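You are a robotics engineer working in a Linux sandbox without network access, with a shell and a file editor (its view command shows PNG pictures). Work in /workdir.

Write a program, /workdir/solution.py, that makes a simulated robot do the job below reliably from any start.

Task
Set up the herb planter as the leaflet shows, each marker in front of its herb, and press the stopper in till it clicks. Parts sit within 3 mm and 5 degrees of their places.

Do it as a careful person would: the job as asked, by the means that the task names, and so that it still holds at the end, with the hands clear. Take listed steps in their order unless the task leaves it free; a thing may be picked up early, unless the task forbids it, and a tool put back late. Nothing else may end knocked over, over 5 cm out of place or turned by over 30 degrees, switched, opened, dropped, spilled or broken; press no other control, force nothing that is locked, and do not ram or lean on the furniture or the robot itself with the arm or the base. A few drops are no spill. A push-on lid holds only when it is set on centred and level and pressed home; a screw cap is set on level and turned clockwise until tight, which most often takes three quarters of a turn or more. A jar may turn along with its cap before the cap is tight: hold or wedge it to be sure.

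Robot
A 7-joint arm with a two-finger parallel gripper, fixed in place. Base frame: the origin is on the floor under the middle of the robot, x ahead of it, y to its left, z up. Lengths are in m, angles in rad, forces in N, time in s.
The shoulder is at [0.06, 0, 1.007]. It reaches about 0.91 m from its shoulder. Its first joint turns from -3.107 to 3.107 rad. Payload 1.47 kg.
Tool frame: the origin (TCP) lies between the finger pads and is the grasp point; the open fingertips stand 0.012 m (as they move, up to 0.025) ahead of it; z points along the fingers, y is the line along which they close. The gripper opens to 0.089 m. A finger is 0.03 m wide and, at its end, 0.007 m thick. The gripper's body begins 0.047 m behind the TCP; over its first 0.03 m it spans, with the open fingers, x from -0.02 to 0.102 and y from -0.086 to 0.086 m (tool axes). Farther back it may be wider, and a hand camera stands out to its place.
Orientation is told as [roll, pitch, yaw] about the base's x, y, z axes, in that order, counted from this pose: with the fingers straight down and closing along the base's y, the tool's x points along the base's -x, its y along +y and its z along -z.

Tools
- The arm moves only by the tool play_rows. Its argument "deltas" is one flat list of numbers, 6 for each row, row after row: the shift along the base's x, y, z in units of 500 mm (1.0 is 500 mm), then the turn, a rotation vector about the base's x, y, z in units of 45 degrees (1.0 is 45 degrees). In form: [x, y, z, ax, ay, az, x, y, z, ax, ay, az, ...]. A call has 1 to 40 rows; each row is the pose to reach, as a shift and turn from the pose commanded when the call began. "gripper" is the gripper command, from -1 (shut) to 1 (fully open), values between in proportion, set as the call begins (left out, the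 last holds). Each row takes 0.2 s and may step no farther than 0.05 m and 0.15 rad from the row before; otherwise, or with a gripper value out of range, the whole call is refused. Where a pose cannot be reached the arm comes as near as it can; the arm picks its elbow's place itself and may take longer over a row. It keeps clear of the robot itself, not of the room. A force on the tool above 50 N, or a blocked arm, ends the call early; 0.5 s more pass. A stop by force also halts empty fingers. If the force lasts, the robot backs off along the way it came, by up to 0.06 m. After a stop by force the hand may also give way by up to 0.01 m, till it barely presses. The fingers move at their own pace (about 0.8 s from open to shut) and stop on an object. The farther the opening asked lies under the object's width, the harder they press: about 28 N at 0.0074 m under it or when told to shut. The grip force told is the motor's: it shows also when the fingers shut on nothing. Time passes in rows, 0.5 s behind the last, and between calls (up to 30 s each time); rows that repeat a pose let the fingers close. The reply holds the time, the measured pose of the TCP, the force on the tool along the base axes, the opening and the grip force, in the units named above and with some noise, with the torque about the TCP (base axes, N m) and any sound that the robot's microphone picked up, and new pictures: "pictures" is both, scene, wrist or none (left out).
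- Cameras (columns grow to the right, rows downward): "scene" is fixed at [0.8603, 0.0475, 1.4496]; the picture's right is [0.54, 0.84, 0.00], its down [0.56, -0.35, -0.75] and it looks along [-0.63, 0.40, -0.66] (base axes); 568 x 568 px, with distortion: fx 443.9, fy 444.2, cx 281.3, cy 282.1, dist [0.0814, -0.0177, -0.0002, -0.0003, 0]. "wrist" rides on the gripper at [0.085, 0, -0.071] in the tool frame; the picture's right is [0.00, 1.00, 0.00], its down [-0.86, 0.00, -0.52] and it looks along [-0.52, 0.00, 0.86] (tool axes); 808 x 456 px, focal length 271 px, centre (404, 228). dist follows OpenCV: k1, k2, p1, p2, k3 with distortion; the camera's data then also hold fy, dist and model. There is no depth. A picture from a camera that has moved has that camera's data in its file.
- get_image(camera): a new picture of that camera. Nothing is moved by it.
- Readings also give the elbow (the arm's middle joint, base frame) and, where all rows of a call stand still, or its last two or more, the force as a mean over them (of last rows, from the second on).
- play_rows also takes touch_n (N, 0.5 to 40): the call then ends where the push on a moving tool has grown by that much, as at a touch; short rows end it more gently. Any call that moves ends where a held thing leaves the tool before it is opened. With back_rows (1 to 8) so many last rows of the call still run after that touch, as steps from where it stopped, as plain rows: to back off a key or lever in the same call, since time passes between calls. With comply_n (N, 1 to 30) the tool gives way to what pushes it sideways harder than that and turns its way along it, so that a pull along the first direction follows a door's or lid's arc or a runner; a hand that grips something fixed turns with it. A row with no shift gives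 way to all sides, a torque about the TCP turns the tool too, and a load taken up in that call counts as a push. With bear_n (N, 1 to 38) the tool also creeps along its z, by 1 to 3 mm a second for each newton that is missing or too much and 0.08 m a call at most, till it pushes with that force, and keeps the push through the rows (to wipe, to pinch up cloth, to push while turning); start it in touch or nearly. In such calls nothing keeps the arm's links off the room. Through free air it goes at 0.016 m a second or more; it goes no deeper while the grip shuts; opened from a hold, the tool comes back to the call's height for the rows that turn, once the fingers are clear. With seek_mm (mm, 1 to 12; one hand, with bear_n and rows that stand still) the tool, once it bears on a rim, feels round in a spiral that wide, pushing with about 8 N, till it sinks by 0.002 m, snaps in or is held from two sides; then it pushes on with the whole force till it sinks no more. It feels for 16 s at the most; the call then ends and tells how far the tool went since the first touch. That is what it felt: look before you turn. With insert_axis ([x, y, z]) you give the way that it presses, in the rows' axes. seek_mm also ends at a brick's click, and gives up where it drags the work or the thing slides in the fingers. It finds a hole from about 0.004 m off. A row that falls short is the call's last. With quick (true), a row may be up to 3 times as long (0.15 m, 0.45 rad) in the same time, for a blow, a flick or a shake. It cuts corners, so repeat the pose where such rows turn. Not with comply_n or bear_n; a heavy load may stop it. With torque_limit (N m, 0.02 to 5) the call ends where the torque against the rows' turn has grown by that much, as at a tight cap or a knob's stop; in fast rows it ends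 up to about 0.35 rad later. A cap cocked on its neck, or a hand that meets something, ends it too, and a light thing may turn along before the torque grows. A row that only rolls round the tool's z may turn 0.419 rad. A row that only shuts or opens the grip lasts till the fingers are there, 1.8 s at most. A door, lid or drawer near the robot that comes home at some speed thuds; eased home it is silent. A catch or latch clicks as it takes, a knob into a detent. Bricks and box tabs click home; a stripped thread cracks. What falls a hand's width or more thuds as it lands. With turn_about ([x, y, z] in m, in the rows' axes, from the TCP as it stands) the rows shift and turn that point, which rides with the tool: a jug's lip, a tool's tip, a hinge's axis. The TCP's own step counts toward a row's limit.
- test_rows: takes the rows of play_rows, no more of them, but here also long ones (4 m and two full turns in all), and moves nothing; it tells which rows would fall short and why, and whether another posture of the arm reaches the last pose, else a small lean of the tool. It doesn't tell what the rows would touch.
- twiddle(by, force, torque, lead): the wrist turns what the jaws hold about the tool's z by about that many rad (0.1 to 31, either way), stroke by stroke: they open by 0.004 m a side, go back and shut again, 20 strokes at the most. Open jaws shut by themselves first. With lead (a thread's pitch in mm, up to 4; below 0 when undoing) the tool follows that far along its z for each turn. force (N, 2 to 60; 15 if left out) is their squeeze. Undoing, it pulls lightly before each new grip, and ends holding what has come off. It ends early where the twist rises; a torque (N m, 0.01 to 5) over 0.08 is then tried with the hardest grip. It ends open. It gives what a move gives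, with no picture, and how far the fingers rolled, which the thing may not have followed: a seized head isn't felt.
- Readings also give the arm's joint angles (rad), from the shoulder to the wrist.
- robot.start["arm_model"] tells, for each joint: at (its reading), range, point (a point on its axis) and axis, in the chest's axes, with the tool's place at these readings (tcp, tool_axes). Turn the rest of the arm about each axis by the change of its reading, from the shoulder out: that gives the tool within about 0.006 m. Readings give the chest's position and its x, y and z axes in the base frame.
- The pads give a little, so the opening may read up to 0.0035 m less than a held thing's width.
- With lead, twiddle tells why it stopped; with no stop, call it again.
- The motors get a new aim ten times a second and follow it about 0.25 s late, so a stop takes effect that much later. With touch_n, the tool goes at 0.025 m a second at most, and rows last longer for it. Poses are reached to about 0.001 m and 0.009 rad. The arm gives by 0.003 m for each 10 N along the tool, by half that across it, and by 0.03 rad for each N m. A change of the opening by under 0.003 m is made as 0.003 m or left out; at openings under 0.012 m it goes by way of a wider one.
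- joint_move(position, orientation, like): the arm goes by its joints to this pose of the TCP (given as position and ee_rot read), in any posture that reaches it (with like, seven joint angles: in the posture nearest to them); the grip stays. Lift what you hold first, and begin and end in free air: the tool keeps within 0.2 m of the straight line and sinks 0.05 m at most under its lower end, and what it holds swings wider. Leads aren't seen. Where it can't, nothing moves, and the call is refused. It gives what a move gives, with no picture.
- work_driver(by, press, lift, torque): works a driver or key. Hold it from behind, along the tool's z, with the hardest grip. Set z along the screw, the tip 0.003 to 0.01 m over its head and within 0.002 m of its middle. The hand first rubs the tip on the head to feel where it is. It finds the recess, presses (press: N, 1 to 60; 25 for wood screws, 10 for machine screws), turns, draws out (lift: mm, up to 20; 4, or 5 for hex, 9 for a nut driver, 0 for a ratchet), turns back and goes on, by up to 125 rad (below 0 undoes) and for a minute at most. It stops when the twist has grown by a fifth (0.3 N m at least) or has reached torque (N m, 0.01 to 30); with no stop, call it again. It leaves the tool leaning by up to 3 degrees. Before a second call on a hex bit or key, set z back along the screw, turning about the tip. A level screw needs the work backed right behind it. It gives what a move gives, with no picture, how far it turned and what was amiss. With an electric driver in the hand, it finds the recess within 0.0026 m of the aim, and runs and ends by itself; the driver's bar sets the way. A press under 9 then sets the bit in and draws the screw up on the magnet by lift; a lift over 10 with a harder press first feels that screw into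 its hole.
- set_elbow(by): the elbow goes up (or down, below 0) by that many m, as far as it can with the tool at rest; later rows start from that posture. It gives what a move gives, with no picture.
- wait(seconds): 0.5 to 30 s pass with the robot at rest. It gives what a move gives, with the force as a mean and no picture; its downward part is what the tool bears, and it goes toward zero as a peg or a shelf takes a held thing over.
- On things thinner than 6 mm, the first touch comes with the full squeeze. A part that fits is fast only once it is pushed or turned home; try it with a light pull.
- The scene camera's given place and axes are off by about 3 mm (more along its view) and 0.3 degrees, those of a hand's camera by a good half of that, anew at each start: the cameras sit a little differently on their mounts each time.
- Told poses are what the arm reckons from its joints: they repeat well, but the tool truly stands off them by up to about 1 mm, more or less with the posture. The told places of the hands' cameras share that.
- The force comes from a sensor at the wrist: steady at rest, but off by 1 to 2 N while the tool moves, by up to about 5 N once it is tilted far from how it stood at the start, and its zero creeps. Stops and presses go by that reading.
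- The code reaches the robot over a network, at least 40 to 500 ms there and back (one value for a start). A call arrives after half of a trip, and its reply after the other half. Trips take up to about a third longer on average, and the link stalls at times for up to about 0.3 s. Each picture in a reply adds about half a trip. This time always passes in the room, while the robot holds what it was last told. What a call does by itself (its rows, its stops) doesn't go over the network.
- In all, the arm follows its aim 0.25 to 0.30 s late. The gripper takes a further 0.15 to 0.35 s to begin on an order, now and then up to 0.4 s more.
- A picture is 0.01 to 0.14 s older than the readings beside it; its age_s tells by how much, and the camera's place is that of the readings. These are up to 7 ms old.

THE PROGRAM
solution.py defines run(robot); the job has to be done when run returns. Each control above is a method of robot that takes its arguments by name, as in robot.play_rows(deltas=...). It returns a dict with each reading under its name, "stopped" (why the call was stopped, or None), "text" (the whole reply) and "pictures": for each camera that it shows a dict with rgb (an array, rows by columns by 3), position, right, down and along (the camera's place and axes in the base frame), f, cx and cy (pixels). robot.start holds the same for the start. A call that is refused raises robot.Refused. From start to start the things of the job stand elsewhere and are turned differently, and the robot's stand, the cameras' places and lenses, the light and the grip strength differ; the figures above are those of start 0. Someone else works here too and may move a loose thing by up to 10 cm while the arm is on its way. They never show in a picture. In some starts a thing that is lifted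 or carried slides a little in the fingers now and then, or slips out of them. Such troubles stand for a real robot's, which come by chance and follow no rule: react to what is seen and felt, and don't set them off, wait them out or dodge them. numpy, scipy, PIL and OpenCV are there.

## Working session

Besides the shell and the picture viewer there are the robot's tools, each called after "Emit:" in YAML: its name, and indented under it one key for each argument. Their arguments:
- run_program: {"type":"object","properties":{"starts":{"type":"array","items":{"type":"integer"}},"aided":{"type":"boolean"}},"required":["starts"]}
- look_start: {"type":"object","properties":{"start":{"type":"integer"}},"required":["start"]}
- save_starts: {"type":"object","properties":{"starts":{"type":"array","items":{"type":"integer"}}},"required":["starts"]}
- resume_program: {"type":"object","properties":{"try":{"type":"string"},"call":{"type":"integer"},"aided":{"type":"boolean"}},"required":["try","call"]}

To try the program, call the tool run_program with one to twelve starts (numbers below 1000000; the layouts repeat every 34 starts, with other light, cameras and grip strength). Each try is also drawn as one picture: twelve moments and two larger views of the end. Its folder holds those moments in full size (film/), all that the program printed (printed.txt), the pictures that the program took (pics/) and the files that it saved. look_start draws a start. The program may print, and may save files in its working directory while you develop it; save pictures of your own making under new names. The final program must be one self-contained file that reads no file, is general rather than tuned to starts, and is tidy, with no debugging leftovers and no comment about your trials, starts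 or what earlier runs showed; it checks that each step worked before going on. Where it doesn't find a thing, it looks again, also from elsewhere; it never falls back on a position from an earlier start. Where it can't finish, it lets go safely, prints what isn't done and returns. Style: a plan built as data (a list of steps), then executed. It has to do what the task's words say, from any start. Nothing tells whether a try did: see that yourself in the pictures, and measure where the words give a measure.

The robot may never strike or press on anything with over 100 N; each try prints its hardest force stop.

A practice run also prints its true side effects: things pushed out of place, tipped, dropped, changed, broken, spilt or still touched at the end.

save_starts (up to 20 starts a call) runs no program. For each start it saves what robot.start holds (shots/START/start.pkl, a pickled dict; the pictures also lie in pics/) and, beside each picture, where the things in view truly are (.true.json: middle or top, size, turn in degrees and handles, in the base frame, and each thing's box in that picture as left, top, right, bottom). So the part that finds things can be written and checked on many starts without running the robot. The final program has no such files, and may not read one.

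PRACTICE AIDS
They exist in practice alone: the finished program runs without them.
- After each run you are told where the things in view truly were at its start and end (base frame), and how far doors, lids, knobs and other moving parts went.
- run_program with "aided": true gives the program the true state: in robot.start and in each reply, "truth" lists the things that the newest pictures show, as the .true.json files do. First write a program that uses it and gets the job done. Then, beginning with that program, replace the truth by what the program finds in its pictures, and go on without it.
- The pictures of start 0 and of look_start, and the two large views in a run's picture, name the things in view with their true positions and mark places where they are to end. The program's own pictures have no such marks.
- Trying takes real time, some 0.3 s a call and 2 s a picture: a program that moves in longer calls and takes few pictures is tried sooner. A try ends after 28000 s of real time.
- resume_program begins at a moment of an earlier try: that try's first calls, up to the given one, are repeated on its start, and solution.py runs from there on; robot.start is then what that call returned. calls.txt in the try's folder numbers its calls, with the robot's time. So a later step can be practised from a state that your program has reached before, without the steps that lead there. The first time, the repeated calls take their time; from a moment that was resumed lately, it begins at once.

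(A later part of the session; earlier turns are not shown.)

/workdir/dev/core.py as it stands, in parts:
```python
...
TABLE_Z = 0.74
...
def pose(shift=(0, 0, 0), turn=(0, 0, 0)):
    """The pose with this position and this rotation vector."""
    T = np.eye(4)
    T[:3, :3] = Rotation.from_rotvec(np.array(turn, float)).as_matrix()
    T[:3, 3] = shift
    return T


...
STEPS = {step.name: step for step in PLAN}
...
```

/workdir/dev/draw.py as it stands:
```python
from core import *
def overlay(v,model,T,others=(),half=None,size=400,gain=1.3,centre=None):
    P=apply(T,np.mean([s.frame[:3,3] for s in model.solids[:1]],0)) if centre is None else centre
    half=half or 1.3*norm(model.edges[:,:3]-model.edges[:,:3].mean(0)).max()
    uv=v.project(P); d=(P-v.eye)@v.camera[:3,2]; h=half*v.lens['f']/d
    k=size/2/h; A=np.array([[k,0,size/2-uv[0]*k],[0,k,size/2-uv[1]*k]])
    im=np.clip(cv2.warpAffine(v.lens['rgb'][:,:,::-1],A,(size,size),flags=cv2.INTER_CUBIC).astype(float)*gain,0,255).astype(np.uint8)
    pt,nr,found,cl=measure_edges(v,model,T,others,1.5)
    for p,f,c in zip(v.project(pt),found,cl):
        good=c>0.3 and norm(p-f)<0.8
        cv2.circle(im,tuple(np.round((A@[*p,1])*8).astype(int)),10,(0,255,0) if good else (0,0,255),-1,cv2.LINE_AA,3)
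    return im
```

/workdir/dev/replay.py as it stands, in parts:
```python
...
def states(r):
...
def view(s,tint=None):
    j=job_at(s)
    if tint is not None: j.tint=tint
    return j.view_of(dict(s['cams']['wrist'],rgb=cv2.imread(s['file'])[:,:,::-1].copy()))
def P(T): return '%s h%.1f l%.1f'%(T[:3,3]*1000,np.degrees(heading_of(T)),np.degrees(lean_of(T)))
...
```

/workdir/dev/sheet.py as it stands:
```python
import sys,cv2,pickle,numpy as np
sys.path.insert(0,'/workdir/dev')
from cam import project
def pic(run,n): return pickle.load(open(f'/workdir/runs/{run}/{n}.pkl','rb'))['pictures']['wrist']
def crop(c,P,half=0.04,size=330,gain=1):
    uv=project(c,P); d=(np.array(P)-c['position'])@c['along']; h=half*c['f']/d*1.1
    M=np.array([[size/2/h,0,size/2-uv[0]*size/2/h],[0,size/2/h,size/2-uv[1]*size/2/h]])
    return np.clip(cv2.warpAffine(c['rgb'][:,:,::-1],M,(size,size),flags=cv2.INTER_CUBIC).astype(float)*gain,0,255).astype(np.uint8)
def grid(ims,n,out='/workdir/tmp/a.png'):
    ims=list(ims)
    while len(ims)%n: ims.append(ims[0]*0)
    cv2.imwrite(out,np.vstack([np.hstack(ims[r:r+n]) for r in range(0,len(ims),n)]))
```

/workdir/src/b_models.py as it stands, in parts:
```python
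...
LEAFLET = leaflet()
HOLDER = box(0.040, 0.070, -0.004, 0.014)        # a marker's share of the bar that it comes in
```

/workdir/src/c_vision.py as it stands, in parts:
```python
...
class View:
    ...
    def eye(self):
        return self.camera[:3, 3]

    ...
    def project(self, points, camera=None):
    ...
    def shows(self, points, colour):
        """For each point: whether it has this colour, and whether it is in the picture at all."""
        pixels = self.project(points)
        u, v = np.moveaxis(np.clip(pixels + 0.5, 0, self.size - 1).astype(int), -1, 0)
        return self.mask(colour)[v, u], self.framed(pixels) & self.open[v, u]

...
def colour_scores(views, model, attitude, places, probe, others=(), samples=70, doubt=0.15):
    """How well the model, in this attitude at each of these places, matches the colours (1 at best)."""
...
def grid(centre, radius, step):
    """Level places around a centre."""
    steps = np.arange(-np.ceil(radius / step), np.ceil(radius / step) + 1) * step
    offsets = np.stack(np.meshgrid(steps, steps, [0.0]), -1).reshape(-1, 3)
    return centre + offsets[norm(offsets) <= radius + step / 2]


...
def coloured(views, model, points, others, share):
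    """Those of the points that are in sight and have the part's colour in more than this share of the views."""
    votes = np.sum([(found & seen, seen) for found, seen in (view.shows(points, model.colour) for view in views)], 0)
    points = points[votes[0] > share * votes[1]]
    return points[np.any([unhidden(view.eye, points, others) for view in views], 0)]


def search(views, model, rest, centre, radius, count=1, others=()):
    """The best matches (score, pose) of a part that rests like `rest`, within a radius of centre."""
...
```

```bash
cd /workdir; sed -n 346,700p src/f_job.py
```

```text
        return self.best_of(step, [(0, part @ spin) for spin in spins(step.model)], held, opening, watched)

    def seat_of(self, step):
        """A part's seat in the planter's frame."""
        return pose((*self.fitted[step.host][:2, 3], step.seat[2]) if step.host else step.seat)

    def best_seat(self, step, held, width):
        """The part just above its seat, spun as suits the hand."""
        short = short_by(step, held, width)
        if short > step.depth - 0.003:
            return NO_WAY
        seat = raised(self.planter @ self.seat_of(step), short + 0.002)
        watched = apply(self.planter, DECK.outline[::5, :3] + (0, 0, 0.060))
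        return self.best_of(step, [(0, seat @ spin) for spin in spins(step.model)], held, width + LET_GO, watched)

    def bare_places(self, step):
        """A few places within easy reach where the table is bare enough for this part."""
        bearing, ranked = polar(self.planter)[1], []
        for radius in (0.36, 0.42, 0.48, 0.54):
            for offset in np.linspace(-1, 1, 17):
                place = from_polar(radius, bearing + offset, TABLE_Z, 0)[:3, 3]
                disc = grid(place, min(step.model.size, 0.07) + 0.03, 0.01)
                bare = np.any([np.all(view.shows(disc, 'table'), 0) for view in self.overview]
                              + [solid.distance(disc) < 0.02 for solid in self.vacated], 0).mean()
                room = gaps(place[None] + 0.02 * UP, self.solids([step.name]), 0.2).min()
                if bare > 0.9 and room > 0.04:
                    ranked.append((10 * bare + 8 * room - 4 * abs(radius - 0.48), pose(place)))
        return [T[:3, 3] for _, T in distinct(ranked, 0.1)[:3]]

    def best_stop(self, step, held, width, places):
        """The part on the table: upright if it can be, else on its side with its top towards the arm."""
        choices = []
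        for place in places:
            outwards = pose((*place[:2], 0), (0, 0, polar(pose(place))[1] - np.pi / 2))
            lying = [outwards @ yawed(turn) @ resting(step.model, np.pi / 2, TABLE_Z) for turn in (-0.5, 0, 0.5)]
            choices += [(4, T @ spin) for T in lying if step.model is not DECK for spin in spins(step.model)]
            choices += [(0, outwards @ pose((0, 0, TABLE_Z), (0, 0, turn))) for turn in np.arange(12) * np.pi / 6
                        if not step.rest]
        return self.best_of(step, choices, held, width + LET_GO, np.array(places))

    def choose_grasp(self, step, destination):
        """The width, hold, opening and pose of the part that suit both the taking and the destination, or None."""
        best = NO_WAY
        holds = [(cost + blindness(step.model, held, grip.width), grip, held)
                 for grip in step.grips for cost, held in grip.holds()]
        for cost, grip, held in sorted(holds, key=by_score):
            putting = None
            for spare, extra in SPARES:
                if cost + extra + (putting or 0) < best[0]:
                    taking, part = self.best_pick(step, held, grip.width + spare)
                    if cost + extra + taking < best[0]:
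                        putting = destination(step, held, grip.width)[0] if putting is None else putting
                        best = min(best, (cost + extra + taking + putting, (grip.width, held, grip.width + spare, part)),
                                   key=by_score)
        return best[1]


# ---------------------------------------------------------------- handling the parts

GRIPPED = (0.002, 0.002, 0.0003, 0.002, 0.002, 0.03)
STEADY = (0.0001, 0.0001, 0.0001, 0.001, 0.001, 0.001)
SLID = (0.0001, 0.0001, 0.004, 0.001, 0.001, 0.001)
SWUNG = (0.001, 0.0002, 0.004, 0.003, 0.12, 0.003)
SLIDES = (0, 0.003, 0.006, 0.010, 0.014, 0.019, 0.025)
FEELERS = [np.zeros(3), np.zeros(3), *(0.001 * spokes(4)), *(0.002 * spokes(6))]     # aims around a hole, in turn


class Assembler(Planner):
    """Carries out the steps of the plan."""

    def __init__(self, robot):
        super().__init__(robot)
        self.width = 0.0         # the opening at which the load was gripped
        self.done = set()        # names of the steps that are done and checked

    def approach(self, step, held, part):
        """Lowers the open hand around a part, looking on the way.  None, if the part has been moved."""
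        tips = apply(part @ inverse(held), hand_points(round(self.arm.opening, 3)))[:, 2].min()
        above = extent(placed(step.model.solids, part))[1] + 0.012 - tips
        self.travel(raised(part @ inverse(held), max(CLEAR_Z - tips, above)))
        for height in (above, 0) if CLEAR_Z - tips > above + 0.012 else (0,):
            seen = recognise([self.look()], step.model, part, 0.13, self.solids([step.name]))
            if not seen:
                self.lose(step.name)
                return None
            self.note(step, seen.pose)
            if apart(seen.pose, part) > 0.012 or norm(turn_of(seen.pose @ inverse(part))) > 0.2:
                return None
            part = seen.pose
            grasp = part @ inverse(held)
            self.arm.move(raised(grasp, self.arm.tool[2, 3] - grasp[2, 3]))
            self.arm.lower(self.arm.tool[2, 3] - grasp[2, 3] - height, 4, 0.003)
            if self.arm.tool[2, 3] - grasp[2, 3] > height + 0.003:
                self.failed.append(grasp)
                raise Trouble(f'the hand met something on its way to the {step.name}')
        return part

    def pick(self, step):
        """Takes a part so that it can go straight into its seat, or failing that, so that it can be put down better."""
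        for _ in range(4):
            self.find(step)
            grasp = self.choose_grasp(step, self.best_seat)
            if not grasp:
                places = self.bare_places(step)
                grasp = places and self.choose_grasp(step, partial(self.best_stop, places=places))
            if not grasp:
                self.lose(step.name)
                raise Trouble(f'the {step.name} cannot be reached')
            width, held, opening, part = grasp
            self.arm.set_opening(opening)
            part = self.approach(step, held, part)
            if part is not None:
                return self.grip(step, width, part)
            self.back_off()
        raise Trouble(f'the {step.name} does not stay in one place')

    def grip(self, step, width, part):
        """Shuts the fingers on a part, measures how it sits in them and lifts it."""
        opening = self.arm.opening
        self.arm.set_opening(0)
        views, others = [self.look()], self.solids([step.name])
        seen = fit(views, step.model, part, GRIPPED, others=others)
        if seen.quality < 0.65:
            seen = recognise(views, step.model, part, 0.015, others) or seen
        if abs(self.arm.opening - width) > 0.004 or (seen.quality < 0.3 and seen.points >= FEW_POINTS):
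            self.arm.set_opening(opening)
            self.failed.append(self.arm.tool)
            raise Trouble(f'the fingers missed the {step.name}')
        self.vacated += placed(step.model.solids, self.loose.pop(step.name))
        self.load, self.held, self.width = step, inverse(self.arm.tool) @ seen.pose, self.arm.opening
        self.back_off()

    def emptied(self):
        return self.arm.opening < 0.55 * self.width

    def track_load(self, view):
        """Updates the held part's pose in the fingers, if the picture shows that it has slid."""
        if self.emptied():
            raise Trouble(f'the {self.load.name} slipped out')
        model, tool, others = self.load.model, self.arm.tool, self.solids()
        part = tool @ self.held
        pads = pose(apply(tool, (0, 0, fingertip(self.arm.opening) - 0.008)), (0, 0, heading_of(tool)))
        quality = fit([view], model, part, STEADY, pads, others, (2, 2)).quality
        for freedom, enough, gain in ((SLID, 0.85, 0.12), (SWUNG, 0.6, 0.2)):
            if quality < enough:
                best = max((fit([view], model, raised(part, -slide), freedom, pads, others)
                            for slide in SLIDES), key=lambda seen: seen.quality)
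                if best.quality > max(quality + gain, 0.5):
                    self.held, quality = inverse(tool) @ best.pose, best.quality

    def watch(self, step):
        """Takes a picture with the part over its seat, and updates where both of them are."""
        before, view = self.planter, self.look()
        self.track_load(view)
        if 'deck' in self.fitted and (not self.track_planter(view) or apart(before, self.planter) > 0.01):
            self.failed.append(self.arm.tool)
            self.back_off()
            self.view_planter()
            raise Trouble('the planter is not where it was')
        if step.host:
            self.inspect(STEPS[step.host], [view])

    def misfit(self, step, spin):
        """The held part's pose, counted from its seat."""
        return inverse(self.planter @ self.seat_of(step) @ spin) @ self.arm.tool @ self.held

    def line_up(self, step, spin, offset):
        """Brings the held part to an offset from its seat, by what the pictures show."""
        points = step.model.outline[:, :3]
        for _ in range(4):
            self.arm.move(self.planter @ self.seat_of(step) @ spin @ pose(offset) @ inverse(self.held), 0.5)
            self.watch(step)
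            errors = apply(self.misfit(step, spin), points) - points - offset
            if norm(errors[:, :2]).max() < max(0.55 * step.play, 0.0008):
                return

    def insert(self, step, spin):
        """Lowers the held part into its hole, feeling around if it stands on the rim."""
        hover = max(step.depth + 0.004, step.hover)
        for aim in FEELERS:
            self.line_up(step, spin, aim + hover * UP)
            short = short_by(step, self.held, self.arm.opening)
            self.arm.lower(self.misfit(step, spin)[2, 3] - short + 0.002, 5)
            height = self.misfit(step, spin)[2, 3]
            if height < short + (0.0035 if step.snaps else 0.0025):
                return
            self.arm.rise(max(hover - height, 0.003))
        self.failed.append(self.arm.tool)
        self.back_off()
        self.set_down()
        raise Trouble(f'the {step.name} does not go in')

    def place(self, step):
        """Puts the held part in its seat."""
        if 'deck' not in self.fitted:        # from close by, too little of the bare planter shows
            self.view_planter(0.19)
        goal = self.best_seat(step, self.held, self.arm.opening)[1]
        if goal is None:
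            self.set_down()
            raise Trouble(f'the {step.name} needs another grip')
        spin = yawed(heading_of(inverse(self.planter) @ goal))
        self.travel(raised(goal, CLEAR_Z - goal[2, 3]) @ inverse(self.held))
        self.watch(step)
        self.insert(step, spin)
        if step.snaps and short_by(step, self.held, self.arm.opening) == 0:
            self.arm.push(28)
        self.fitted[step.name] = self.seat_of(step) @ spin
        self.let_go()

    def press(self, step):
        """Presses a seated part home with the tips of the shut fingers."""
        top = self.planter @ raised(self.fitted[step.name], extent(step.model.solids)[1])
        choices = []
        for tilt in SMALL_TILTS:
            tips = inverse(pitched(tilt) @ DOWN @ pose((0.015 * np.sign(tilt) * (abs(tilt) > 0.01), 0, -fingertip(0))))
            cost, T = self.best_of(step, [(5 * abs(tilt), top @ spin) for spin in spins(step.model)], tips, 0, top[None, :3, 3])
            choices += [(cost, T @ inverse(tips))] if T is not None else []
        if not choices:
            raise Trouble(f'the {step.name} cannot be reached')
        tool = min(choices, key=by_score)[1]
        self.arm.set_opening(0)
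        self.travel(raised(tool, 0.05))
        self.arm.lower(0.045, 4)
        self.arm.push(36)
        self.back_off()

    def set_down(self):
        """Puts the held part on a bare place of the table."""
        step = self.load
        places = self.bare_places(step)
        goal = self.best_stop(step, self.held, self.arm.opening, places)[1] if places else None
        if goal is None:
            raise Trouble(f'there is no place to put the {step.name} down')
        lift = CLEAR_Z - TABLE_Z
        self.travel(raised(goal, lift) @ inverse(self.held))
        self.track_load(self.look())
        self.arm.move(raised(goal, lift) @ inverse(self.held))
        self.arm.lower(lift + 0.003, 3)
        self.note(step, goal)
        self.let_go()
        if lean_of(goal) > 0.1:          # it may roll or tip
            self.lose(step.name)

    def let_go(self):
        self.load = None
        self.arm.set_opening(self.arm.opening + LET_GO)
        self.back_off()

    def back_off(self):
        """Takes the hand, with what it holds, straight up and out from among the parts."""
        points = apply(self.arm.tool, self.moving_points())
        lift = Relief(self.solids(), 0.02).lift(points, 0.015, CARRY_Z if self.load else CLEAR_Z)
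        if lift > 0.001:
            self.arm.rise(min(lift, 0.16))

    def recover(self):
        """Finds out whether the part is still held after a trouble, and gets the hand into free air."""
        self.arm.hold(3)
        if self.load and self.emptied():
            step, part, self.load = self.load, self.arm.tool @ self.held, None
            self.lost[step.name] = part[:3, 3]
            seat = equivalent(step.model, self.planter @ self.seat_of(step), part)
            if norm((seat - part)[:2, 3]) < 0.02:
                self.fitted[step.name] = inverse(self.planter) @ seat
            self.arm.set_opening(self.width + LET_GO)
        self.back_off()
        self.arm.straighten()

    def complete(self, step):
        """Does what remains to be done of a step, and checks the result."""
        if step.name not in self.fitted:
            if not self.load:
                self.pick(step)
            self.arm.clicked = False
            self.place(step)
        view = self.look()
        if step.model is not DECK:
            self.track_planter(view)
        if not self.confirm(step, [view]):
            self.lost[step.name] = (self.planter @ self.fitted.pop(step.name))[:3, 3]
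            raise Trouble(f'the {step.name} is not in its seat')
        if step.snaps and not self.arm.clicked:
            self.press(step)
            if not self.arm.clicked:
                raise Trouble(f'the {step.name} did not click')
        self.failed.clear()
        self.done.add(step.name)

    def review(self):
        """Looks the finished planter over from two sides, and strikes off what is not in its seat."""
        views = [self.view_planter(0.19)]
        views.append(self.look_at(apply(self.planter, [step.seat[:2] + (0.09,) for step in PLAN]), 0.19, STEPS, views))
        for step in PLAN:
            if step.name in self.done and not step.model.hollow and not self.confirm(step, views):
                self.done.discard(step.name)

    def persist(self, action, *arguments, attempts=8):
        """Does something, recovering from troubles and trying again."""
        for attempt in range(attempts):
            try:
                if attempt:
                    self.recover()
                return action(*arguments)
            except Trouble:
                if attempt == attempts - 1:
                    raise

    def withdraw(self):
        """Puts down whatever is still held, and takes the hand well clear."""
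        if self.load:
            try:
                self.persist(lambda: self.load and self.set_down(), attempts=2)
            except Trouble:
                self.arm.lower(0.3, 3, 0.003)
                self.let_go()
        self.back_off()
        radius, bearing, height, twist = polar(self.arm.tool)[:4]
        self.travel(from_polar(np.clip(radius, 0.35, 0.5), bearing, max(height, TABLE_Z + 0.25), twist))


def run(robot):
    job = Assembler(robot)
    try:
        for stage in (job.survey, job.calibrate, job.orient_planter):
            job.persist(stage, attempts=4)
        for step in PLAN:
            job.persist(job.complete, step)
        job.persist(job.review, attempts=2)
    except Trouble as trouble:
        print('Gave up:', trouble)
    try:
        job.withdraw()
    except Trouble as trouble:
        print('The hand could not withdraw:', trouble)
    missing = [step.name for step in PLAN if step.name not in job.done]
    print('Not done: ' + ', '.join(missing) if missing else 'The herb planter is set up.')
```

```bash
cd /workdir; cat src/z_debug.py src/z_drop.py dev/mk.sh dev/replay.py dev/step.sh dev/ev.sh; ls dev runs
```

```text
# ---- debugging
import time as _time, pickle as _pickle, traceback as _tb
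np.set_printoptions(precision=1, suppress=True, linewidth=220)
_LOUD = False
_LOG = open('log.txt', 'w')
_S = {'calls': 0, 'pics': 0, 'truth': {}, 't': 0, 'job': None}
_TN = {'float': 'water level float', 'deck': 'planter deck', 'rosemary seedling': 'rosemary seedling', 'basil seedling': 'purple basil seedling',
       'thyme seedling': 'golden thyme seedling', 'stopper': 'filler stopper', 'planter': 'green herb planter'}
def _log(*a, loud=False):
    a = [x.split('; the commanded')[0] if isinstance(x, str) else x for x in a]
    print('[c%d p%d t%.0f]' % (_S['calls'], _S['pics'], _S['t']), *a, file=_LOG, flush=True)
    if loud: print('[c%d p%d]' % (_S['calls'], _S['pics']), *a)
def _p(T): return None if T is None else '%s h%.1f l%.1f' % (T[:3, 3] * 1000, np.degrees(heading_of(T)), np.degrees(min(lean_of(T), np.pi - lean_of(T))))
def _e(T): return None if T is None else '%s r%s' % (T[:3, 3] * 1000, np.degrees(turn_of(T)))
def _name(m):
    for k, s in STEPS.items():
        if s.model is m: return k
    return 'planter' if m is PLANTER else 'leaflet'
def _true(name, near):
    n = 'planting cup' if name.endswith('cup') else _TN.get(name, name)
    c = [t for t in _S['truth'] if t['name'] == n]
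    if not c: return ''
    t = min(c, key=lambda t: norm(np.array(t['centre']) - near[:3, 3]))
    h = t['size'][2] / 2
    return 'TRUE d%s yaw %s tilt %s' % ((np.array(t['centre']) - apply(near, (0, 0, h))) * 1000, t['yaw'], t['tilt'])
def _wrap(cls, name, fn):
    old = getattr(cls, name) if cls else globals()[name]
    new = lambda *a, **k: fn(old, *a, **k)
    setattr(cls, name, new) if cls else globals().__setitem__(name, new)
def _take(old, self, r):
    _S['j'] = np.round(r['joint angles'], 2).tolist(), r['elbow'][2]
    if 'time' in r: _S['t'] = r['time']
    if r is not self.robot.start: _S['calls'] += 1
    if r.get('pictures'):
        _S['pics'] += 1
        _S['truth'] = r.get('truth') or {}
    old(self, r)
    if r.get('pictures') and _S['job'] is not None:
        j = _S['job']
        _pickle.dump(dict(tool=self.tool, opening=self.opening, mount=j.mount, tint=j.tint, planter=j.planter, leaflet=j.leaflet, loose=dict(j.loose), fitted=dict(j.fitted),
                          load=j.load and j.load.name, held=j.held, truth=r.get('truth'), cams={k: {a: b for a, b in v.items() if a != 'rgb'} for k, v in r['pictures'].items()}), _ST); _ST.flush()
    if r.get('truth'):
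        _watch(self, r['truth'])
    if r['stopped'] or 'heard' in r['text']:
        _log('   stop:', r['stopped'], [l for l in r['text'].split('\n') if 'heard' in l], 'F', r['force'], 'w', r['gripper_width'], _p(self.tool))
    return r
_LAST = {}
def _watch(arm, truth):
    j = _S['job']
    load = j and j.load and ('planting cup' if j.load.name.endswith('cup') else _TN.get(j.load.name, j.load.name))
    if not load: _LAST.pop('hand', None)
    cand = [t for t in truth if t['name'] == load]
    if cand:
        if 'hand' not in _LAST: _LAST['hand'] = dict(held=j.held, w=arm.opening, d=None)
        H = _LAST['hand']; exp = apply(arm.tool @ H['held'], (0, 0, cand[0]['size'][2] / 2))
        t = min(cand, key=lambda t: norm(t['centre'] - exp)); d = (t['centre'] - exp) * 1000
        if H['d'] is None: H['d'], H['tilt'] = d, t['tilt']
        if arm.opening < H['w'] + 0.003 and (norm(d - H['d']) > 2.2 or abs(t['tilt'] - H['tilt']) > 1):
            _log('   truly slid', load, (d - H['d']) @ yawed(heading_of(arm.tool))[:3, :3], 'tilt', t['tilt'], 'w', arm.opening, loud=_LOUD); H['d'], H['tilt'] = d, t['tilt']
    for t in truth:
        c = np.array(t['centre'])
        if t['name'] == load or (j and j.load is None and norm(c - arm.tool[:3, 3]) < 0.07): _LAST.pop(t['name'], None)
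        elif t['name'] != 'planting cup':
            if t['name'] in _LAST and norm(c - _LAST[t['name']]) > 0.004: _log('   truly moved', t['name'], (c - _LAST[t['name']]) * 1000, 'tilt', t['tilt'], 'yaw', t['yaw'], loud=_LOUD)
            _LAST[t['name']] = c
_ST = open('states.pkl', 'wb')
_wrap(Arm, 'take', _take)
def _fit(old, views, model, start, freedom=LEVEL, *a, **k):
    f = old(views, model, start, freedom, *a, **k)
    if _tb.extract_stack()[-3].name != 'recognise' or len(a) or 'reaches' in k or f.quality > 0.6: _log('      fit', _name(model), len(views), 'q%.2f n%d' % (f.quality, f.points), _p(f.pose), 'd', _e(inverse(start) @ f.pose), _true(_name(model), f.pose))
    return f
_wrap(None, 'fit', _fit)
def _search(old, views, model, *a, **k):
    t = _time.time(); r = old(views, model, *a, **k)
    _log('      search', _name(model), len(views), ['%.2f %s' % (s, _p(T)) for s, T in r], '%.1fs' % (_time.time() - t))
    return r
_wrap(None, 'search', _search)
def _ident(old, views, model, *a):
    global _log
    t = _time.time(); keep = _log; _log = lambda *a, **k: None
    try: f = old(views, model, *a)
    finally: _log = keep
    _log('    identify', _name(model), len(views), a[0] * 1000, f and 'q%.2f n%d %s %s' % (f.quality, f.points, _p(f.pose), _true(_name(model), f.pose)), '%.0fs' % (_time.time() - t))
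    return f
_wrap(None, 'identify', _ident)
def _show(fmt):
    def fn(old, self, *a, **k):
        t = _time.time(); r = old(self, *a, **k); _log('  ', old.__name__, fmt(self, r, *a, **k), '%.1fs' % (_time.time() - t)); return r
    return fn
_wrap(Bench, 'calibrate', _show(lambda s, r: (_e(s.mount), turn_of(s.mount) * 1000)))
_wrap(Bench, 'travel', _show(lambda s, r, g: (_p(g), _S['j'])))
_wrap(Bench, 'orient_planter', _show(lambda s, r: _p(s.planter)))
_wrap(Arm, 'lower', _show(lambda s, r, d, f, *a: ('%.1f' % (d * 1000), f, _p(s.tool), r['force'])))
_wrap(Arm, 'set_opening', _show(lambda s, r, o: (o, s.opening)))
_wrap(Planner, 'choose_grasp', _show(lambda s, r, st, d: (st.name, None) if not r else (st.name, r[0], round(r[2], 3), _p(r[3] @ inverse(r[1])), np.round(polar(r[3] @ inverse(r[1])), 2).tolist(), _e(inverse(r[1])))))
_wrap(Assembler, 'line_up', _show(lambda s, r, st, spin, o: _e(s.misfit(st, spin))))
_wrap(Bench, 'inspect', _show(lambda s, r, st, v: (st.name, r, len(v), _e(inverse(pose(st.seat) @ yawed(heading_of(s.fitted[st.name]))) @ s.fitted[st.name]))))
_wrap(Bench, 'pick_out', _show(lambda s, r, st, *a: (st.name, r, _p(s.loose.get(st.name)))))
_wrap(Planner, 'bare_places', _show(lambda s, r, st: [np.round(p * 1000).tolist() for p in r]))
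_wrap(Assembler, 'press', _show(lambda s, r, st: s.arm.clicked))
_wrap(Arm, 'push', _show(lambda s, r, f: (f, s.clicked, _p(s.tool))))
_wrap(Arm, 'unwind', _show(lambda s, r, T: (_S['j'], _p(s.tool))))
def _track(old, self, view):
    h = self.held; r = old(self, view)
    if h is not self.held: _log('   SLID', self.load.name, _e(inverse(h) @ self.held), loud=_LOUD)
    return r
_wrap(Assembler, 'track_load', _track)
def _do(old, self, step):
    _log('== ', step.name); return old(self, step)
_wrap(Assembler, 'complete', _do)
def _rev(old, self):
    _log('==  review'); return old(self)
_wrap(Assembler, 'review', _rev)
def _init(old, self, robot):
    old(self, robot); _S['job'] = self
_wrap(Bench, '__init__', _init)
def _tr(self, *a):
    Exception.__init__(self, *a); _log('TROUBLE', *a, [f.name for f in _tb.extract_stack()[-12:-1] if f.name[0] not in '_<' and f.name != 'fn'][-3:], loud=_LOUD)
Trouble.__init__ = _tr


# ---- drop harness
_DROP = dict(rng=None, armed=False, seen=set(), p=0.5, only=None)
def _place(old, self, step):
    D = _DROP
    if D['rng'] is None: D['rng'] = np.random.default_rng(int(abs(self.arm.robot.start['pictures']['wrist']['rgb'].astype(int).sum())))
    if step.name not in D['seen']:
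        D['seen'].add(step.name)
        D['armed'] = D['rng'].random() < D['p'] and (not D['only'] or any(k in step.name for k in D['only']))
    return old(self, step)
_wrap(Assembler, 'place', _place)
def _play(old, self, start, poses, **o):
    D = _DROP; j = _S['job']
    if D["armed"] and j.load and len(poses) > 5 and not o and not (len(poses) == 40 and D["rng"].random() < 0.3):
        D['armed'] = False
        k = int(D['rng'].integers(1, len(poses) - 3))
        old(self, start, poses[:k])
        old(self, poses[k - 1], poses[k:k + 4], gripper=float(2 * (self.opening + 0.012) / FULL_OPENING - 1))
        old(self, self.tool, [self.tool] * 5, gripper=-1.0)
        _log('DROPPED', j.load.name, 'at', _p(self.tool @ j.held), 'planter frame', apply(inverse(j.planter), self.tool[:3, 3]) * 1000)
        return dict(stopped='dropped by the harness')
    return old(self, start, poses, **o)
_wrap(Arm, 'play', _play)
def _persist(old, self, action, *a, **k):
    if a and isinstance(a[0], Step): k['attempts'] = _DROP.get('attempts', 5)
    if a and isinstance(a[0], Step) and _DROP.get('skip') and any(n in a[0].name for n in _DROP['skip']): return
    try: return old(self, action, *a, **k)
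    except Trouble:
        if not a or not isinstance(a[0], Step) or a[0].name in ('deck', 'filler neck') or 'cup' in a[0].name or self.load: raise
        _log('FAILED', a[0].name, loud=True); self.recover()
_wrap(Assembler, 'persist', _persist)
#!/bin/bash
# usage: mk.sh [dbg|drop] [python line]
cd /workdir; cat src/[a-y]_*.py > dev/core.py; cp dev/core.py solution.py
if [ -n "$1" ]; then cat src/z_debug.py >> solution.py; fi
if [ "$1" = drop ]; then cat src/z_drop.py >> solution.py; fi
if [ -n "$2" ]; then echo "$2" >> solution.py; fi
from core import *
from draw import overlay
from sheet import grid as sgrid
import pickle,glob,os,sys
np.set_printoptions(precision=2,suppress=True,linewidth=200)
def rundir(r): return sorted(glob.glob('/workdir/runs/%s*'%r))[0] if not os.path.isdir(str(r)) else r
def states(r):
    d=rundir(r); f=open(d+'/states.pkl','rb'); o=[None,None]
    try:
        while True: o.append(pickle.load(f))
    except EOFError: pass
    files=sorted(glob.glob(d+'/pics/*_wrist.png'),key=lambda f:int(os.path.basename(f).split('_')[0])); k=1
    for s in o[2:]:
        if 'wrist' in s['cams']: s['file']=files[k]; k+=1
    return o
class Fake:
    def __init__(s): s.start=pickle.load(open('/workdir/shots/0/start.pkl','rb'))
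def job_at(s):
    j=Assembler(Fake()); j.arm.tool=s['tool']; j.arm.opening=s['opening']
    for k in ('mount','tint','planter','leaflet','held'): setattr(j,k,s[k])
    j.loose=dict(s['loose']); j.fitted=dict(s['fitted']); j.load=STEPS.get(s['load'])
    return j
def view(s,tint=None):
    j=job_at(s)
    if tint is not None: j.tint=tint
    return j.view_of(dict(s['cams']['wrist'],rgb=cv2.imread(s['file'])[:,:,::-1].copy()))
def P(T): return '%s h%.1f l%.1f'%(T[:3,3]*1000,np.degrees(heading_of(T)),np.degrees(lean_of(T)))
def E(T): return '%s r%s'%(T[:3,3]*1000,np.degrees(turn_of(T)))
#!/bin/bash
# usage: step.sh run name [exclude]
f=$(ls -d /workdir/runs/$1*|head -1)/log.txt
awk -v n="$2" '/== /{on=index($0,n)>0} on' $f | grep -v "${3:-zzzz}" | sed 's/the force on the tool changed by as much as was asked; the commanded pose now lies on the row.s line, as far as the tool came//; s/ t[0-9]*\] */] /; s/ \+/ /g; s/ l0.0 / /' | cut -c1-${W:-170}
#!/bin/bash
# events of runs
for d in /workdir/runs/$1*; do echo "## $(basename $d): $(tail -n 1 $d/printed.txt | cut -c1-150)"; grep -E "${2:-TROUBLE|DROPPED|FAILED|pick_out|truly moved}" $d/log.txt | grep -v "by the harness" | sed 's/ t[0-9]*\] */] /; s/ \+/ /g; s/stopped in row//' | cut -c1-${W:-170}; done
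dev:
base.py
cam.py
core.py
data.py
dims.py
draw.py
drops.py
ev.sh
feas.py
ident.py
lay.py
meas.py
mk.sh
py
replay.py
sheet.py
stat.py
step.sh
sub.py
t1.py
t2.py

runs:
003_start7
004_start26
005_start2
006_start2
007_start2
008_start2
009_start8
010_start7
011_start34
011_start35
011_start36
012_start37
012_start50
012_start60
012_start61
012_start64
012_start65
012_start66
013_start7
014_start7
015_start7
016_start100
016_start101
016_start102
016_start103
016_start104
016_start105
017_start100
017_start102
017_start105
018_start100
019_start102
019_start105
019_start106
019_start107
019_start108
019_start110
020_start111
020_start112
020_start113
020_start114
021_start138
021_start142
021_start144
021_start152
021_start162
021_start166
022_start170
022_start171
022_start173
022_start182
022_start186
022_start200
023_start173
023_start181
023_start192
023_start198
023_start200
023_start201
024_start174
024_start175
025_start177
025_start179
025_start180
025_start183
```

```bash
cd /workdir; sed -i 's/^HOLDER = box(0.040, 0.070, -0.004, 0.014) /HOLDER = box(0.068, 0.040, -0.004, 0.014) /' src/b_models.py; dev/mk.sh; cat dev/py dev/sub.py; head -40 runs/025_start180/log.txt | cut -c1-170; for d in runs/0{16,19,20,21,22,23,24,25}*; do echo -n "$(basename $d): "; awk '/== /{exit} /search/' $d/log.txt | grep -v "planter 2" | sed -E "s/.*search ([a-z ]+) [0-9]+ \['?([0-9.]*).*/\2/" | tr '\n' ' '; echo; done
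```

```text
#!/bin/bash
cd /workdir; OMP_NUM_THREADS=1 OPENBLAS_NUM_THREADS=1 PYTHONPATH=$PYTHONPATH:dev:tmp exec python3 "$@"
def sub(f,a,b,n=1):
    f='/workdir/src/'+f
    s=open(f).read(); assert s.count(a)>=1,(f,a); open(f,'w').write(s.replace(a,b) if n==0 else s.replace(a,b,n))
[c0 p1 t0]       search planter 2 ['0.75 [576. -65. 740.] h100.8 l0.0'] 0.4s
[c1 p1 t6]    unwind (([0.48, 0.14, -0.01, 1.6, -0.0, 1.4, 1.57], 1.29), '[ 523.2  234.4 1059.3] h116.9 l0.2') 4.2s
[c2 p1 t7]    travel ('[ 524.1  234.6 1060. ] h116.8 l0.0', ([0.47, 0.14, -0.01, 1.6, 0.01, 1.4, 1.56], 1.2889)) 1.7s
[c4 p2 t11]    travel ('[ 579.4   25.6 1060. ] h92.8 l0.0', ([0.24, 0.15, -0.2, 1.6, 0.03, 1.4, 1.56], 1.2891)) 1.7s
[c6 p3 t14]    travel ('[ 544.9 -187.9 1060. ] h68.8 l0.0', ([-0.01, 0.16, -0.4, 1.6, 0.06, 1.4, 1.53], 1.289)) 2.1s
[c9 p4 t22]    travel ('[ 576.3   61.8 1060. ] h-83.2 l0.0', ([-0.03, 0.14, 0.16, 1.6, -0.02, 1.4, -1.56], 1.2902)) 5.9s
[c11 p5 t26]    travel ('[ 556.8 -153.6 1060. ] h-107.2 l0.0', ([-0.26, 0.15, -0.04, 1.6, 0.01, 1.4, -1.58], 1.289)) 1.6s
[c13 p6 t29]    travel ('[ 451.4 -342.4 1060. ] h-131.2 l0.0', ([-0.49, 0.15, -0.25, 1.6, 0.03, 1.4, -1.59], 1.289)) 1.7s
[c14 p7 t30]       search planter 6 ['0.97 [573. -59. 740.] h100.8 l0.0'] 2.5s
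[c14 p7 t30]       search leaflet 6 ['0.93 [765.1  -8.3 740. ] h-85.0 l0.0'] 5.0s
[c14 p7 t30]       fit leaflet 6 q0.39 n129 [764.8  -4.1 740. ] h-85.4 l0.0 d [-4.2  0.1  0. ] r[ 0.   0.  -0.4] 
[c14 p7 t30]       search float 6 ['0.49 [ 381.8 -209.8  740. ] h-0.0 l0.0'] 2.8s
[c14 p7 t30]       search deck 6 ['0.97 [383.4 -29.9 740. ] h-102.6 l0.0'] 11.8s
[c14 p7 t30]       search rosemary cup 6 ['0.68 [514.5 355.  740. ] h-0.0 l0.0'] 0.5s
[c14 p7 t30]       search rosemary cup 6 ['0.54 [655.5 158.5 740. ] h-0.0 l0.0'] 0.5s
[c14 p7 t30]       search rosemary cup 6 ['0.26 [229.5 104.5 740. ] h-0.0 l0.0'] 0.5s
[c14 p7 t30]       search rosemary seedling 6 ['0.51 [389.3 222.2 740. ] h-0.0 l0.0'] 0.2s
[c14 p7 t30]       search basil seedling 6 ['0.02 [ 462.4 -359.   740. ] h-0.0 l0.0'] 0.2s
[c14 p7 t30]       search thyme seedling 6 ['0.44 [486.8 222.2 740. ] h-0.0 l0.0'] 0.2s
[c14 p7 t30]       search rosemary marker 6 ['0.41 [ 602.1 -371.2  744. ] h3.7 l0.0'] 0.7s
[c14 p7 t30]       search basil marker 6 ['0.52 [ 466.1 -372.1  744. ] h-3.7 l0.0'] 1.1s
[c14 p7 t30]       search thyme marker 6 ['0.66 [ 532.7 -367.4  744. ] h-3.7 l0.0'] 1.4s
[c14 p7 t30]       search filler neck 6 ['0.54 [ 696. -167.  740.] h-0.0 l0.0'] 0.9s
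[c14 p7 t30]       search stopper 6 ['0.57 [ 679.9 -253.6  740. ] h-0.0 l0.0'] 0.1s
[c16 p7 t52]    travel ('[ 432.7  193.5 1060. ] h117.4 l0.0', ([-0.04, -0.23, 0.46, 1.98, 0.09, 1.36, 1.49], 1.303)) 10.6s
[c18 p8 t55]    travel ('[ 479.2   25.2 1060. ] h93.4 l0.0', ([-0.23, -0.2, 0.26, 1.98, 0.06, 1.36, 1.52], 1.304)) 1.3s
[c20 p9 t58]    travel ('[ 453.2 -147.5 1060. ] h69.4 l0.0', ([-0.41, -0.2, 0.05, 1.99, 0.01, 1.35, 1.56], 1.305)) 1.4s
[c23 p10 t67]    travel ('[ 476.5   54.4 1060. ] h-82.6 l0.0', ([-0.19, -0.22, 0.29, 1.99, 0.06, 1.35, -1.63], 1.3041)) 5.7s
[c25 p11 t70]    travel ('[ 462.6 -119.7 1060. ] h-106.6 l0.0', ([-0.42, -0.2, 0.12, 1.98, 0.03, 1.36, -1.6], 1.3051)) 1.6s
[c27 p12 t73]    travel ('[ 379.1 -273.1 1060. ] h-130.6 l0.0', ([-0.6, -0.2, -0.09, 1.99, -0.03, 1.35, -1.55], 1.305)) 1.3s
[c28 p13 t74]       search rosemary cup 6 ['0.55 [426. 292. 740.] h-0.0 l0.0'] 0.3s
[c28 p13 t74]       search basil seedling 6 ['0.04 [ 469.9 -351.5  740. ] h-0.0 l0.0'] 0.1s
[c29 p13 t78]    travel ('[383.7 -11.2 930. ] h-53.5 l0.0', ([-0.18, -0.46, 0.13, 2.59, 0.08, 1.01, -2.3], 1.292)) 2.8s
[c31 p14 t83]    travel ('[417.6 -15.  930. ] h-139.4 l0.0', ([-0.44, -0.36, 0.38, 2.48, 0.16, 1.0, -0.89], 1.298)) 2.5s
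[c33 p15 t88]    travel ('[414.3 -50.7 930. ] h128.9 l0.0', ([-0.71, -0.38, 0.54, 2.48, 0.23, 1.01, 0.56], 1.296)) 2.4s
[c35 p16 t92]    travel ('[380.3 -48.3 930. ] h42.9 l0.0', ([-0.92, -0.6, 0.7, 2.56, 0.42, 1.1, 1.89], 1.2721)) 2.4s
[c36 p17 t93]       fit deck 1 q0.99 n250 [384.8 -32.  739.1] h-102.1 l0.2 d [ 1.7  1.8 -0.9] r[ 0.1 -0.2  0.5] TRUE d[0.2 2.9 0.9] yaw -102.0 tilt 0
[c36 p17 t93]       fit deck 1 q0.99 n250 [384.8 -32.  739.1] h-102.1 l0.2 d [ 1.7  1.8 -0.9] r[ 0.  -0.2  0.5] TRUE d[0.2 2.9 0.9] yaw -102.0 tilt 0
[c36 p17 t93]       fit deck 4 q0.99 n1103 [384.5 -29.9 740. ] h-102.1 l0.0 d [-2.  -0.7  0. ] r[0.  0.  0.1] TRUE d[0.5 0.9 0. ] yaw -102.0 tilt 0
[c36 p17 t93]    calibrate ('[ 1.   0.7 -0.1] r[-0.1  0.1  0. ]', array([-2.6,  2.4,  0.8])) 17.8s
016_start100: 0.91 0.88 0.71 0.94 0.61 0.61 0.61 0.61 0.70 0.00 0.58 0.64 0.72 0.76 0.81 0.61 
016_start101: 0.92 0.68 0.77 0.94 0.57 0.57 0.57 0.42 0.68 0.42 0.59 0.78 0.66 0.79 0.77 
016_start102: 0.91 0.77 0.82 0.93 0.62 0.62 0.62 0.86 0.69 0.57 0.45 0.56 0.68 0.80 0.84 0.67 
016_start103: 0.92 0.92 0.84 0.91 0.64 0.64 0.64 0.40 0.69 0.22 0.48 0.69 0.67 0.80 0.70 
016_start104: 0.91 0.73 0.86 0.94 0.56 0.56 0.56 0.66 0.70 0.56 0.46 0.51 0.80 0.81 0.75 0.62 0.93 0.94 
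016_start105: 0.94 0.74 0.80 0.94 0.62 0.64 0.64 0.69 0.64 0.33 0.43 0.69 0.70 0.87 0.70 
019_start102: 0.91 0.78 0.81 0.93 0.65 0.50 0.21 0.85 0.73 0.55 0.45 0.60 0.74 0.81 0.81 0.73 
019_start105: 0.94 0.74 0.82 0.94 0.66 0.63 0.60 0.68 0.64 0.43 0.43 0.68 0.67 0.93 0.70 
019_start106: 0.92 0.77 0.79 0.93 0.67 0.53 0.28 0.71 0.77 0.39 0.41 0.51 0.78 0.85 0.76 0.77 
019_start107: 0.94 0.84 0.88 0.92 0.67 0.51 0.45 0.51 0.57 0.22 0.32 0.64 0.76 0.83 0.72 
019_start108: 0.91 0.68 0.87 0.93 0.54 0.57 0.41 0.62 0.78 0.47 0.50 0.56 0.76 0.74 0.80 
019_start110: 0.94 0.85 0.83 0.93 0.58 0.50 0.38 0.63 0.70 0.38 0.37 0.71 0.60 0.77 0.82 
020_start111: 0.87 0.79 0.80 0.94 0.66 0.19 0.19 0.68 0.65 0.31 0.47 0.70 0.67 0.87 0.68 0.76 0.60 
020_start112: 0.91 0.90 0.72 0.94 0.68 0.61 0.61 0.55 0.42 0.45 0.42 0.56 0.63 0.84 0.74 
020_start113: 0.92 0.74 0.88 0.91 0.52 0.36 0.24 0.64 0.77 0.40 0.61 0.69 0.90 0.88 0.86 0.56 
020_start114: 0.93 0.79 0.11 0.93 0.66 0.52 0.33 0.49 0.71 0.45  0.40 0.50 0.15 0.86 0.71 0.56 0.41 0.76 0.93 
021_start138: 0.96 0.83 0.79 0.97 0.80 0.61 0.53 0.57 0.67 0.39 0.40 0.53 0.73 0.90 0.73 
021_start142: 0.96 0.83 0.71 0.97 0.62 0.65 0.56 0.78 0.77 0.53 0.55 0.56 0.72 0.86 0.81 
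021_start144: 0.97 0.88 0.47 0.97 0.53 0.49 0.49 0.65 0.89 0.46 0.44 0.56 0.64 0.83 0.74 
021_start152: 0.92 0.93 0.76 0.97 0.66 0.63 0.62 0.74 0.79 0.59 0.49 0.47 0.70 0.91 0.81 
021_start162: 0.96 0.92 0.55 0.97 0.72 0.66 0.66 0.63 0.68 0.22 0.45 0.42 0.59 0.87 0.52 
021_start166: 0.89 0.64 0.56 0.97 0.67 0.58 0.20 0.76 0.39 0.31 0.38 0.36 0.63 0.67 0.61 0.59 
022_start170: 0.93 0.91 0.59 0.97 0.75 0.62 0.59 0.76 0.61 0.57 0.49 0.70 0.71 0.67 0.69 
022_start171: 0.95 0.95 0.77 0.89 0.71 0.62 0.52 0.60 0.45 0.33 0.46 0.62 0.66 0.86 0.78 
022_start173: 0.97 0.86 0.72 0.89 0.65 0.55 0.53 0.79 0.57 0.41 0.44 0.39 0.55 0.57 0.66 
022_start182: 0.96 0.69 0.42 0.95 0.61 0.62 0.58 0.68 0.70 0.61 0.43 0.62 0.63 0.56 0.69 
022_start186: 0.96 0.93 0.83 0.97 0.63 0.61 0.53 0.55 0.78 0.64 0.43 0.45 0.62 0.76 0.83 
022_start200: 0.89 0.55 0.54 0.98 0.69 0.67 0.51 0.78 0.39 0.32 0.37 0.36 0.60 0.74 0.60 
023_start173: 0.97 0.86 0.72 0.90 0.68 0.53 0.56 0.74 0.57 0.36 0.43 0.46 0.55 0.57 0.68 
023_start181: 0.90 0.84 0.56 0.94 0.66 0.65 0.63 0.57 0.72 0.39 0.58 0.55 0.68 0.86 0.78 
023_start192: 0.91 0.75 0.59 0.93 0.55 0.57 0.49 0.45 0.55 0.25 0.48 0.62 0.65 0.79 0.56 
023_start198: 0.96 0.78 0.65 0.97 0.63 0.55 0.43 0.69 0.83 0.52 0.54 0.71 0.59 0.68 0.84 
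023_start200: 0.91 0.54 0.48 0.98 0.64 0.63 0.57 0.75 0.42 0.30 0.39 0.36 0.60 0.71 0.62 
023_start201: 0.90 0.86 0.55 0.92 0.67 0.66 0.53 0.03 0.54 0.32 0.39 0.59 0.66 0.93 0.65 0.44 
024_start174: 
024_start175: 
025_start177: 0.92 0.87 0.54 0.97 0.63 0.59 0.57 0.60 0.59 0.44 0.43 0.45 0.63 0.84 0.65 
025_start179: 0.96 0.83 0.83 0.97 0.65 0.60 0.59 0.63 0.44 0.28 0.44 0.60 0.55 0.79 0.67 
025_start180: 0.97 0.93 0.49 0.97 0.68 0.54 0.26 0.51 0.02 0.44 0.41 0.52 0.66 0.54 0.57 0.55 0.04 
025_start183: 0.91 0.85 0.51 0.97 0.72 0.70 0.63 0.50 0.00 0.52 0.38 0.42 0.63 0.87 0.59 0.00 awk: fatal: cannot open file `runs/024_start174/log.txt' for reading: No such file or directory
awk: fatal: cannot open file `runs/024_start175/log.txt' for reading: No such file or directory
```

```bash
cd /workdir; cat > dev/surv.py <<'EOF'
from replay import *
def survey_views(r,first=2,n=6):
    S=states(r); tint=S[first+n]['tint']
    V=[]
    for s in S[first:first+n]:
        s=dict(s); s['mount']=np.eye(4); V.append(view(s,tint))
    truth={}
    for s in S[first:first+n]:
        for t in s['truth'] or []:
            truth[(t['name'],tuple(np.round(t['centre'],2)))]=t
    return S,V,list(truth.values())
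EOF
cat > tmp/s1.py <<'EOF'
from surv import *
for r,nm,tn in (('025_start180','basil seedling','purple basil seedling'),('025_start183','basil seedling','purple basil seedling'),('023_start201','rosemary seedling','rosemary seedling')):
    S,V,T=survey_views(r); t=[t for t in T if t['name']==tn][0]; print(r,t['centre'],t['size'])
    m=STEPS[nm].model; p=np.array([[*t['centre'][:2],TABLE_Z]])
    for v in V:
        print('  ',v.eye*1000,v.project(p[0]+m.anchor),v.shows(p+m.anchor,'brown'),colour_scores([v],m,np.eye(4),p,m.probe,doubt=1e-6),colour_scores([v],m,np.eye(4),p,m.probe))
    seeds=grid(p[0]+m.anchor,0.015,0.0075); print(len(coloured(V,m,seeds,[],0.3)),len(seeds))
    print([(s,P(T)) for s,T in search(V,m,pose((0,0,TABLE_Z)),p[0],0.05)])
    print([(s,P(T)) for s,T in search(V,m,pose((0,0,TABLE_Z)),p[0],0.7,3)])
    print(len(coloured(V,m,grid(p[0]+m.anchor,0.7,0.0075),[],0.3)))
EOF
dev/py tmp/s1.py
```

```text
025_start180 [0.591, 0.286, 0.791] [0.036, 0.036, 0.102]
   [ 563.   158.3 1130.2] [343.15 149.69] (array([ True]), array([ True])) [0.6] [0.56]
   [ 582.9  -58.8 1130.8] [391.29 286.92] (array([ True]), array([ True])) [0.52] [0.46]
   [ 514.2 -267.9 1130.1] [462.22 354.61] (array([ True]), array([ True])) [0.26] [0.2]
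   [ 565.7  146.4 1130.7] [ 449.71 -111.84] (array([False]), array([False])) [0.] [0.]
   [ 582.   -72.3 1130.9] [ 212.61 -733.46] (array([False]), array([False])) [0.] [0.]
   [ 507.2 -278.3 1130.1] [ -944.19 -2390.93] (array([False]), array([False])) [0.] [0.]
17 21
[(np.float64(0.5100554775904506), '[592.88 289.75 740.  ] h-0.0 l0.0')]
[(np.float64(0.035461723911747546), '[ 461.62 -359.    740.  ] h-0.0 l0.0'), (np.float64(0.010707671837680692), '[ 484.12 -332.75  740.  ] h-0.0 l0.0'), (np.float64(0.008841273412723916), '[ 459.75 -314.    740.  ] h-0.0 l0.0')]
932
025_start183 [0.603, 0.33, 0.791] [0.036, 0.036, 0.102]
   [ 485.   312.2 1130.6] [310.61 -20.23] (array([ True]), array([False])) [0.] [0.]
   [ 573.7  113.8 1131. ] [332.9  212.93] (array([ True]), array([ True])) [0.71] [0.66]
   [ 576.6 -105.7 1130.6] [400.31 320.46] (array([ True]), array([ True])) [0.47] [0.39]
   [ 491.7  303.1 1130.5] [496.54  87.09] (array([ True]), array([ True])) [0.77] [0.72]
   [ 576.6   99.7 1130.4] [ 450.57 -308.75] (array([False]), array([False])) [0.] [0.]
   [ 573.6 -118.2 1130.2] [   -9.51 -1373.09] (array([False]), array([False])) [0.] [0.]
19 21
[(np.float64(0.5985463401894509), '[604.87 328.12 740.  ] h-0.0 l0.0')]
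[(np.float64(0.012209165058991545), '[779.25 -46.87 740.  ] h-0.0 l0.0'), (np.float64(0.0), '[ 927.38 -296.25  740.  ] h-0.0 l0.0'), (np.float64(0.0), '[ 949.88 -273.75  740.  ] h-0.0 l0.0')]
896
023_start201 [0.589, 0.392, 0.791] [0.036, 0.036, 0.102]
   [ 449.8  354.6 1130.1] [287.89 -39.57] (array([False]), array([False])) [0.] [0.]
   [ 559.4  166.2 1131. ] [317.18 208.18] (array([ True]), array([ True])) [0.54] [0.5]
   [ 584.6  -52.1 1130. ] [387.12 322.99] (array([ True]), array([ True])) [0.31] [0.26]
   [ 457.9  345.1 1130.8] [516.1   94.61] (array([ True]), array([ True])) [0.69] [0.64]
   [ 564.4  153.1 1131. ] [ 483.54 -315.33] (array([False]), array([False])) [0.] [0.]
   [ 582.1  -64.3 1130.2] [    2.51 -1609.66] (array([False]), array([False])) [0.] [0.]
19 21
[(np.float64(0.5798745609385471), '[594.62 392.   740.  ] h-0.0 l0.0')]
[(np.float64(0.5798745609385471), '[594.62 392.   740.  ] h-0.0 l0.0'), (np.float64(0.022676821705973557), '[397.75 360.12 740.  ] h-0.0 l0.0'), (np.float64(0.0), '[995.88 943.25 740.  ] h-0.0 l0.0')]
881
```

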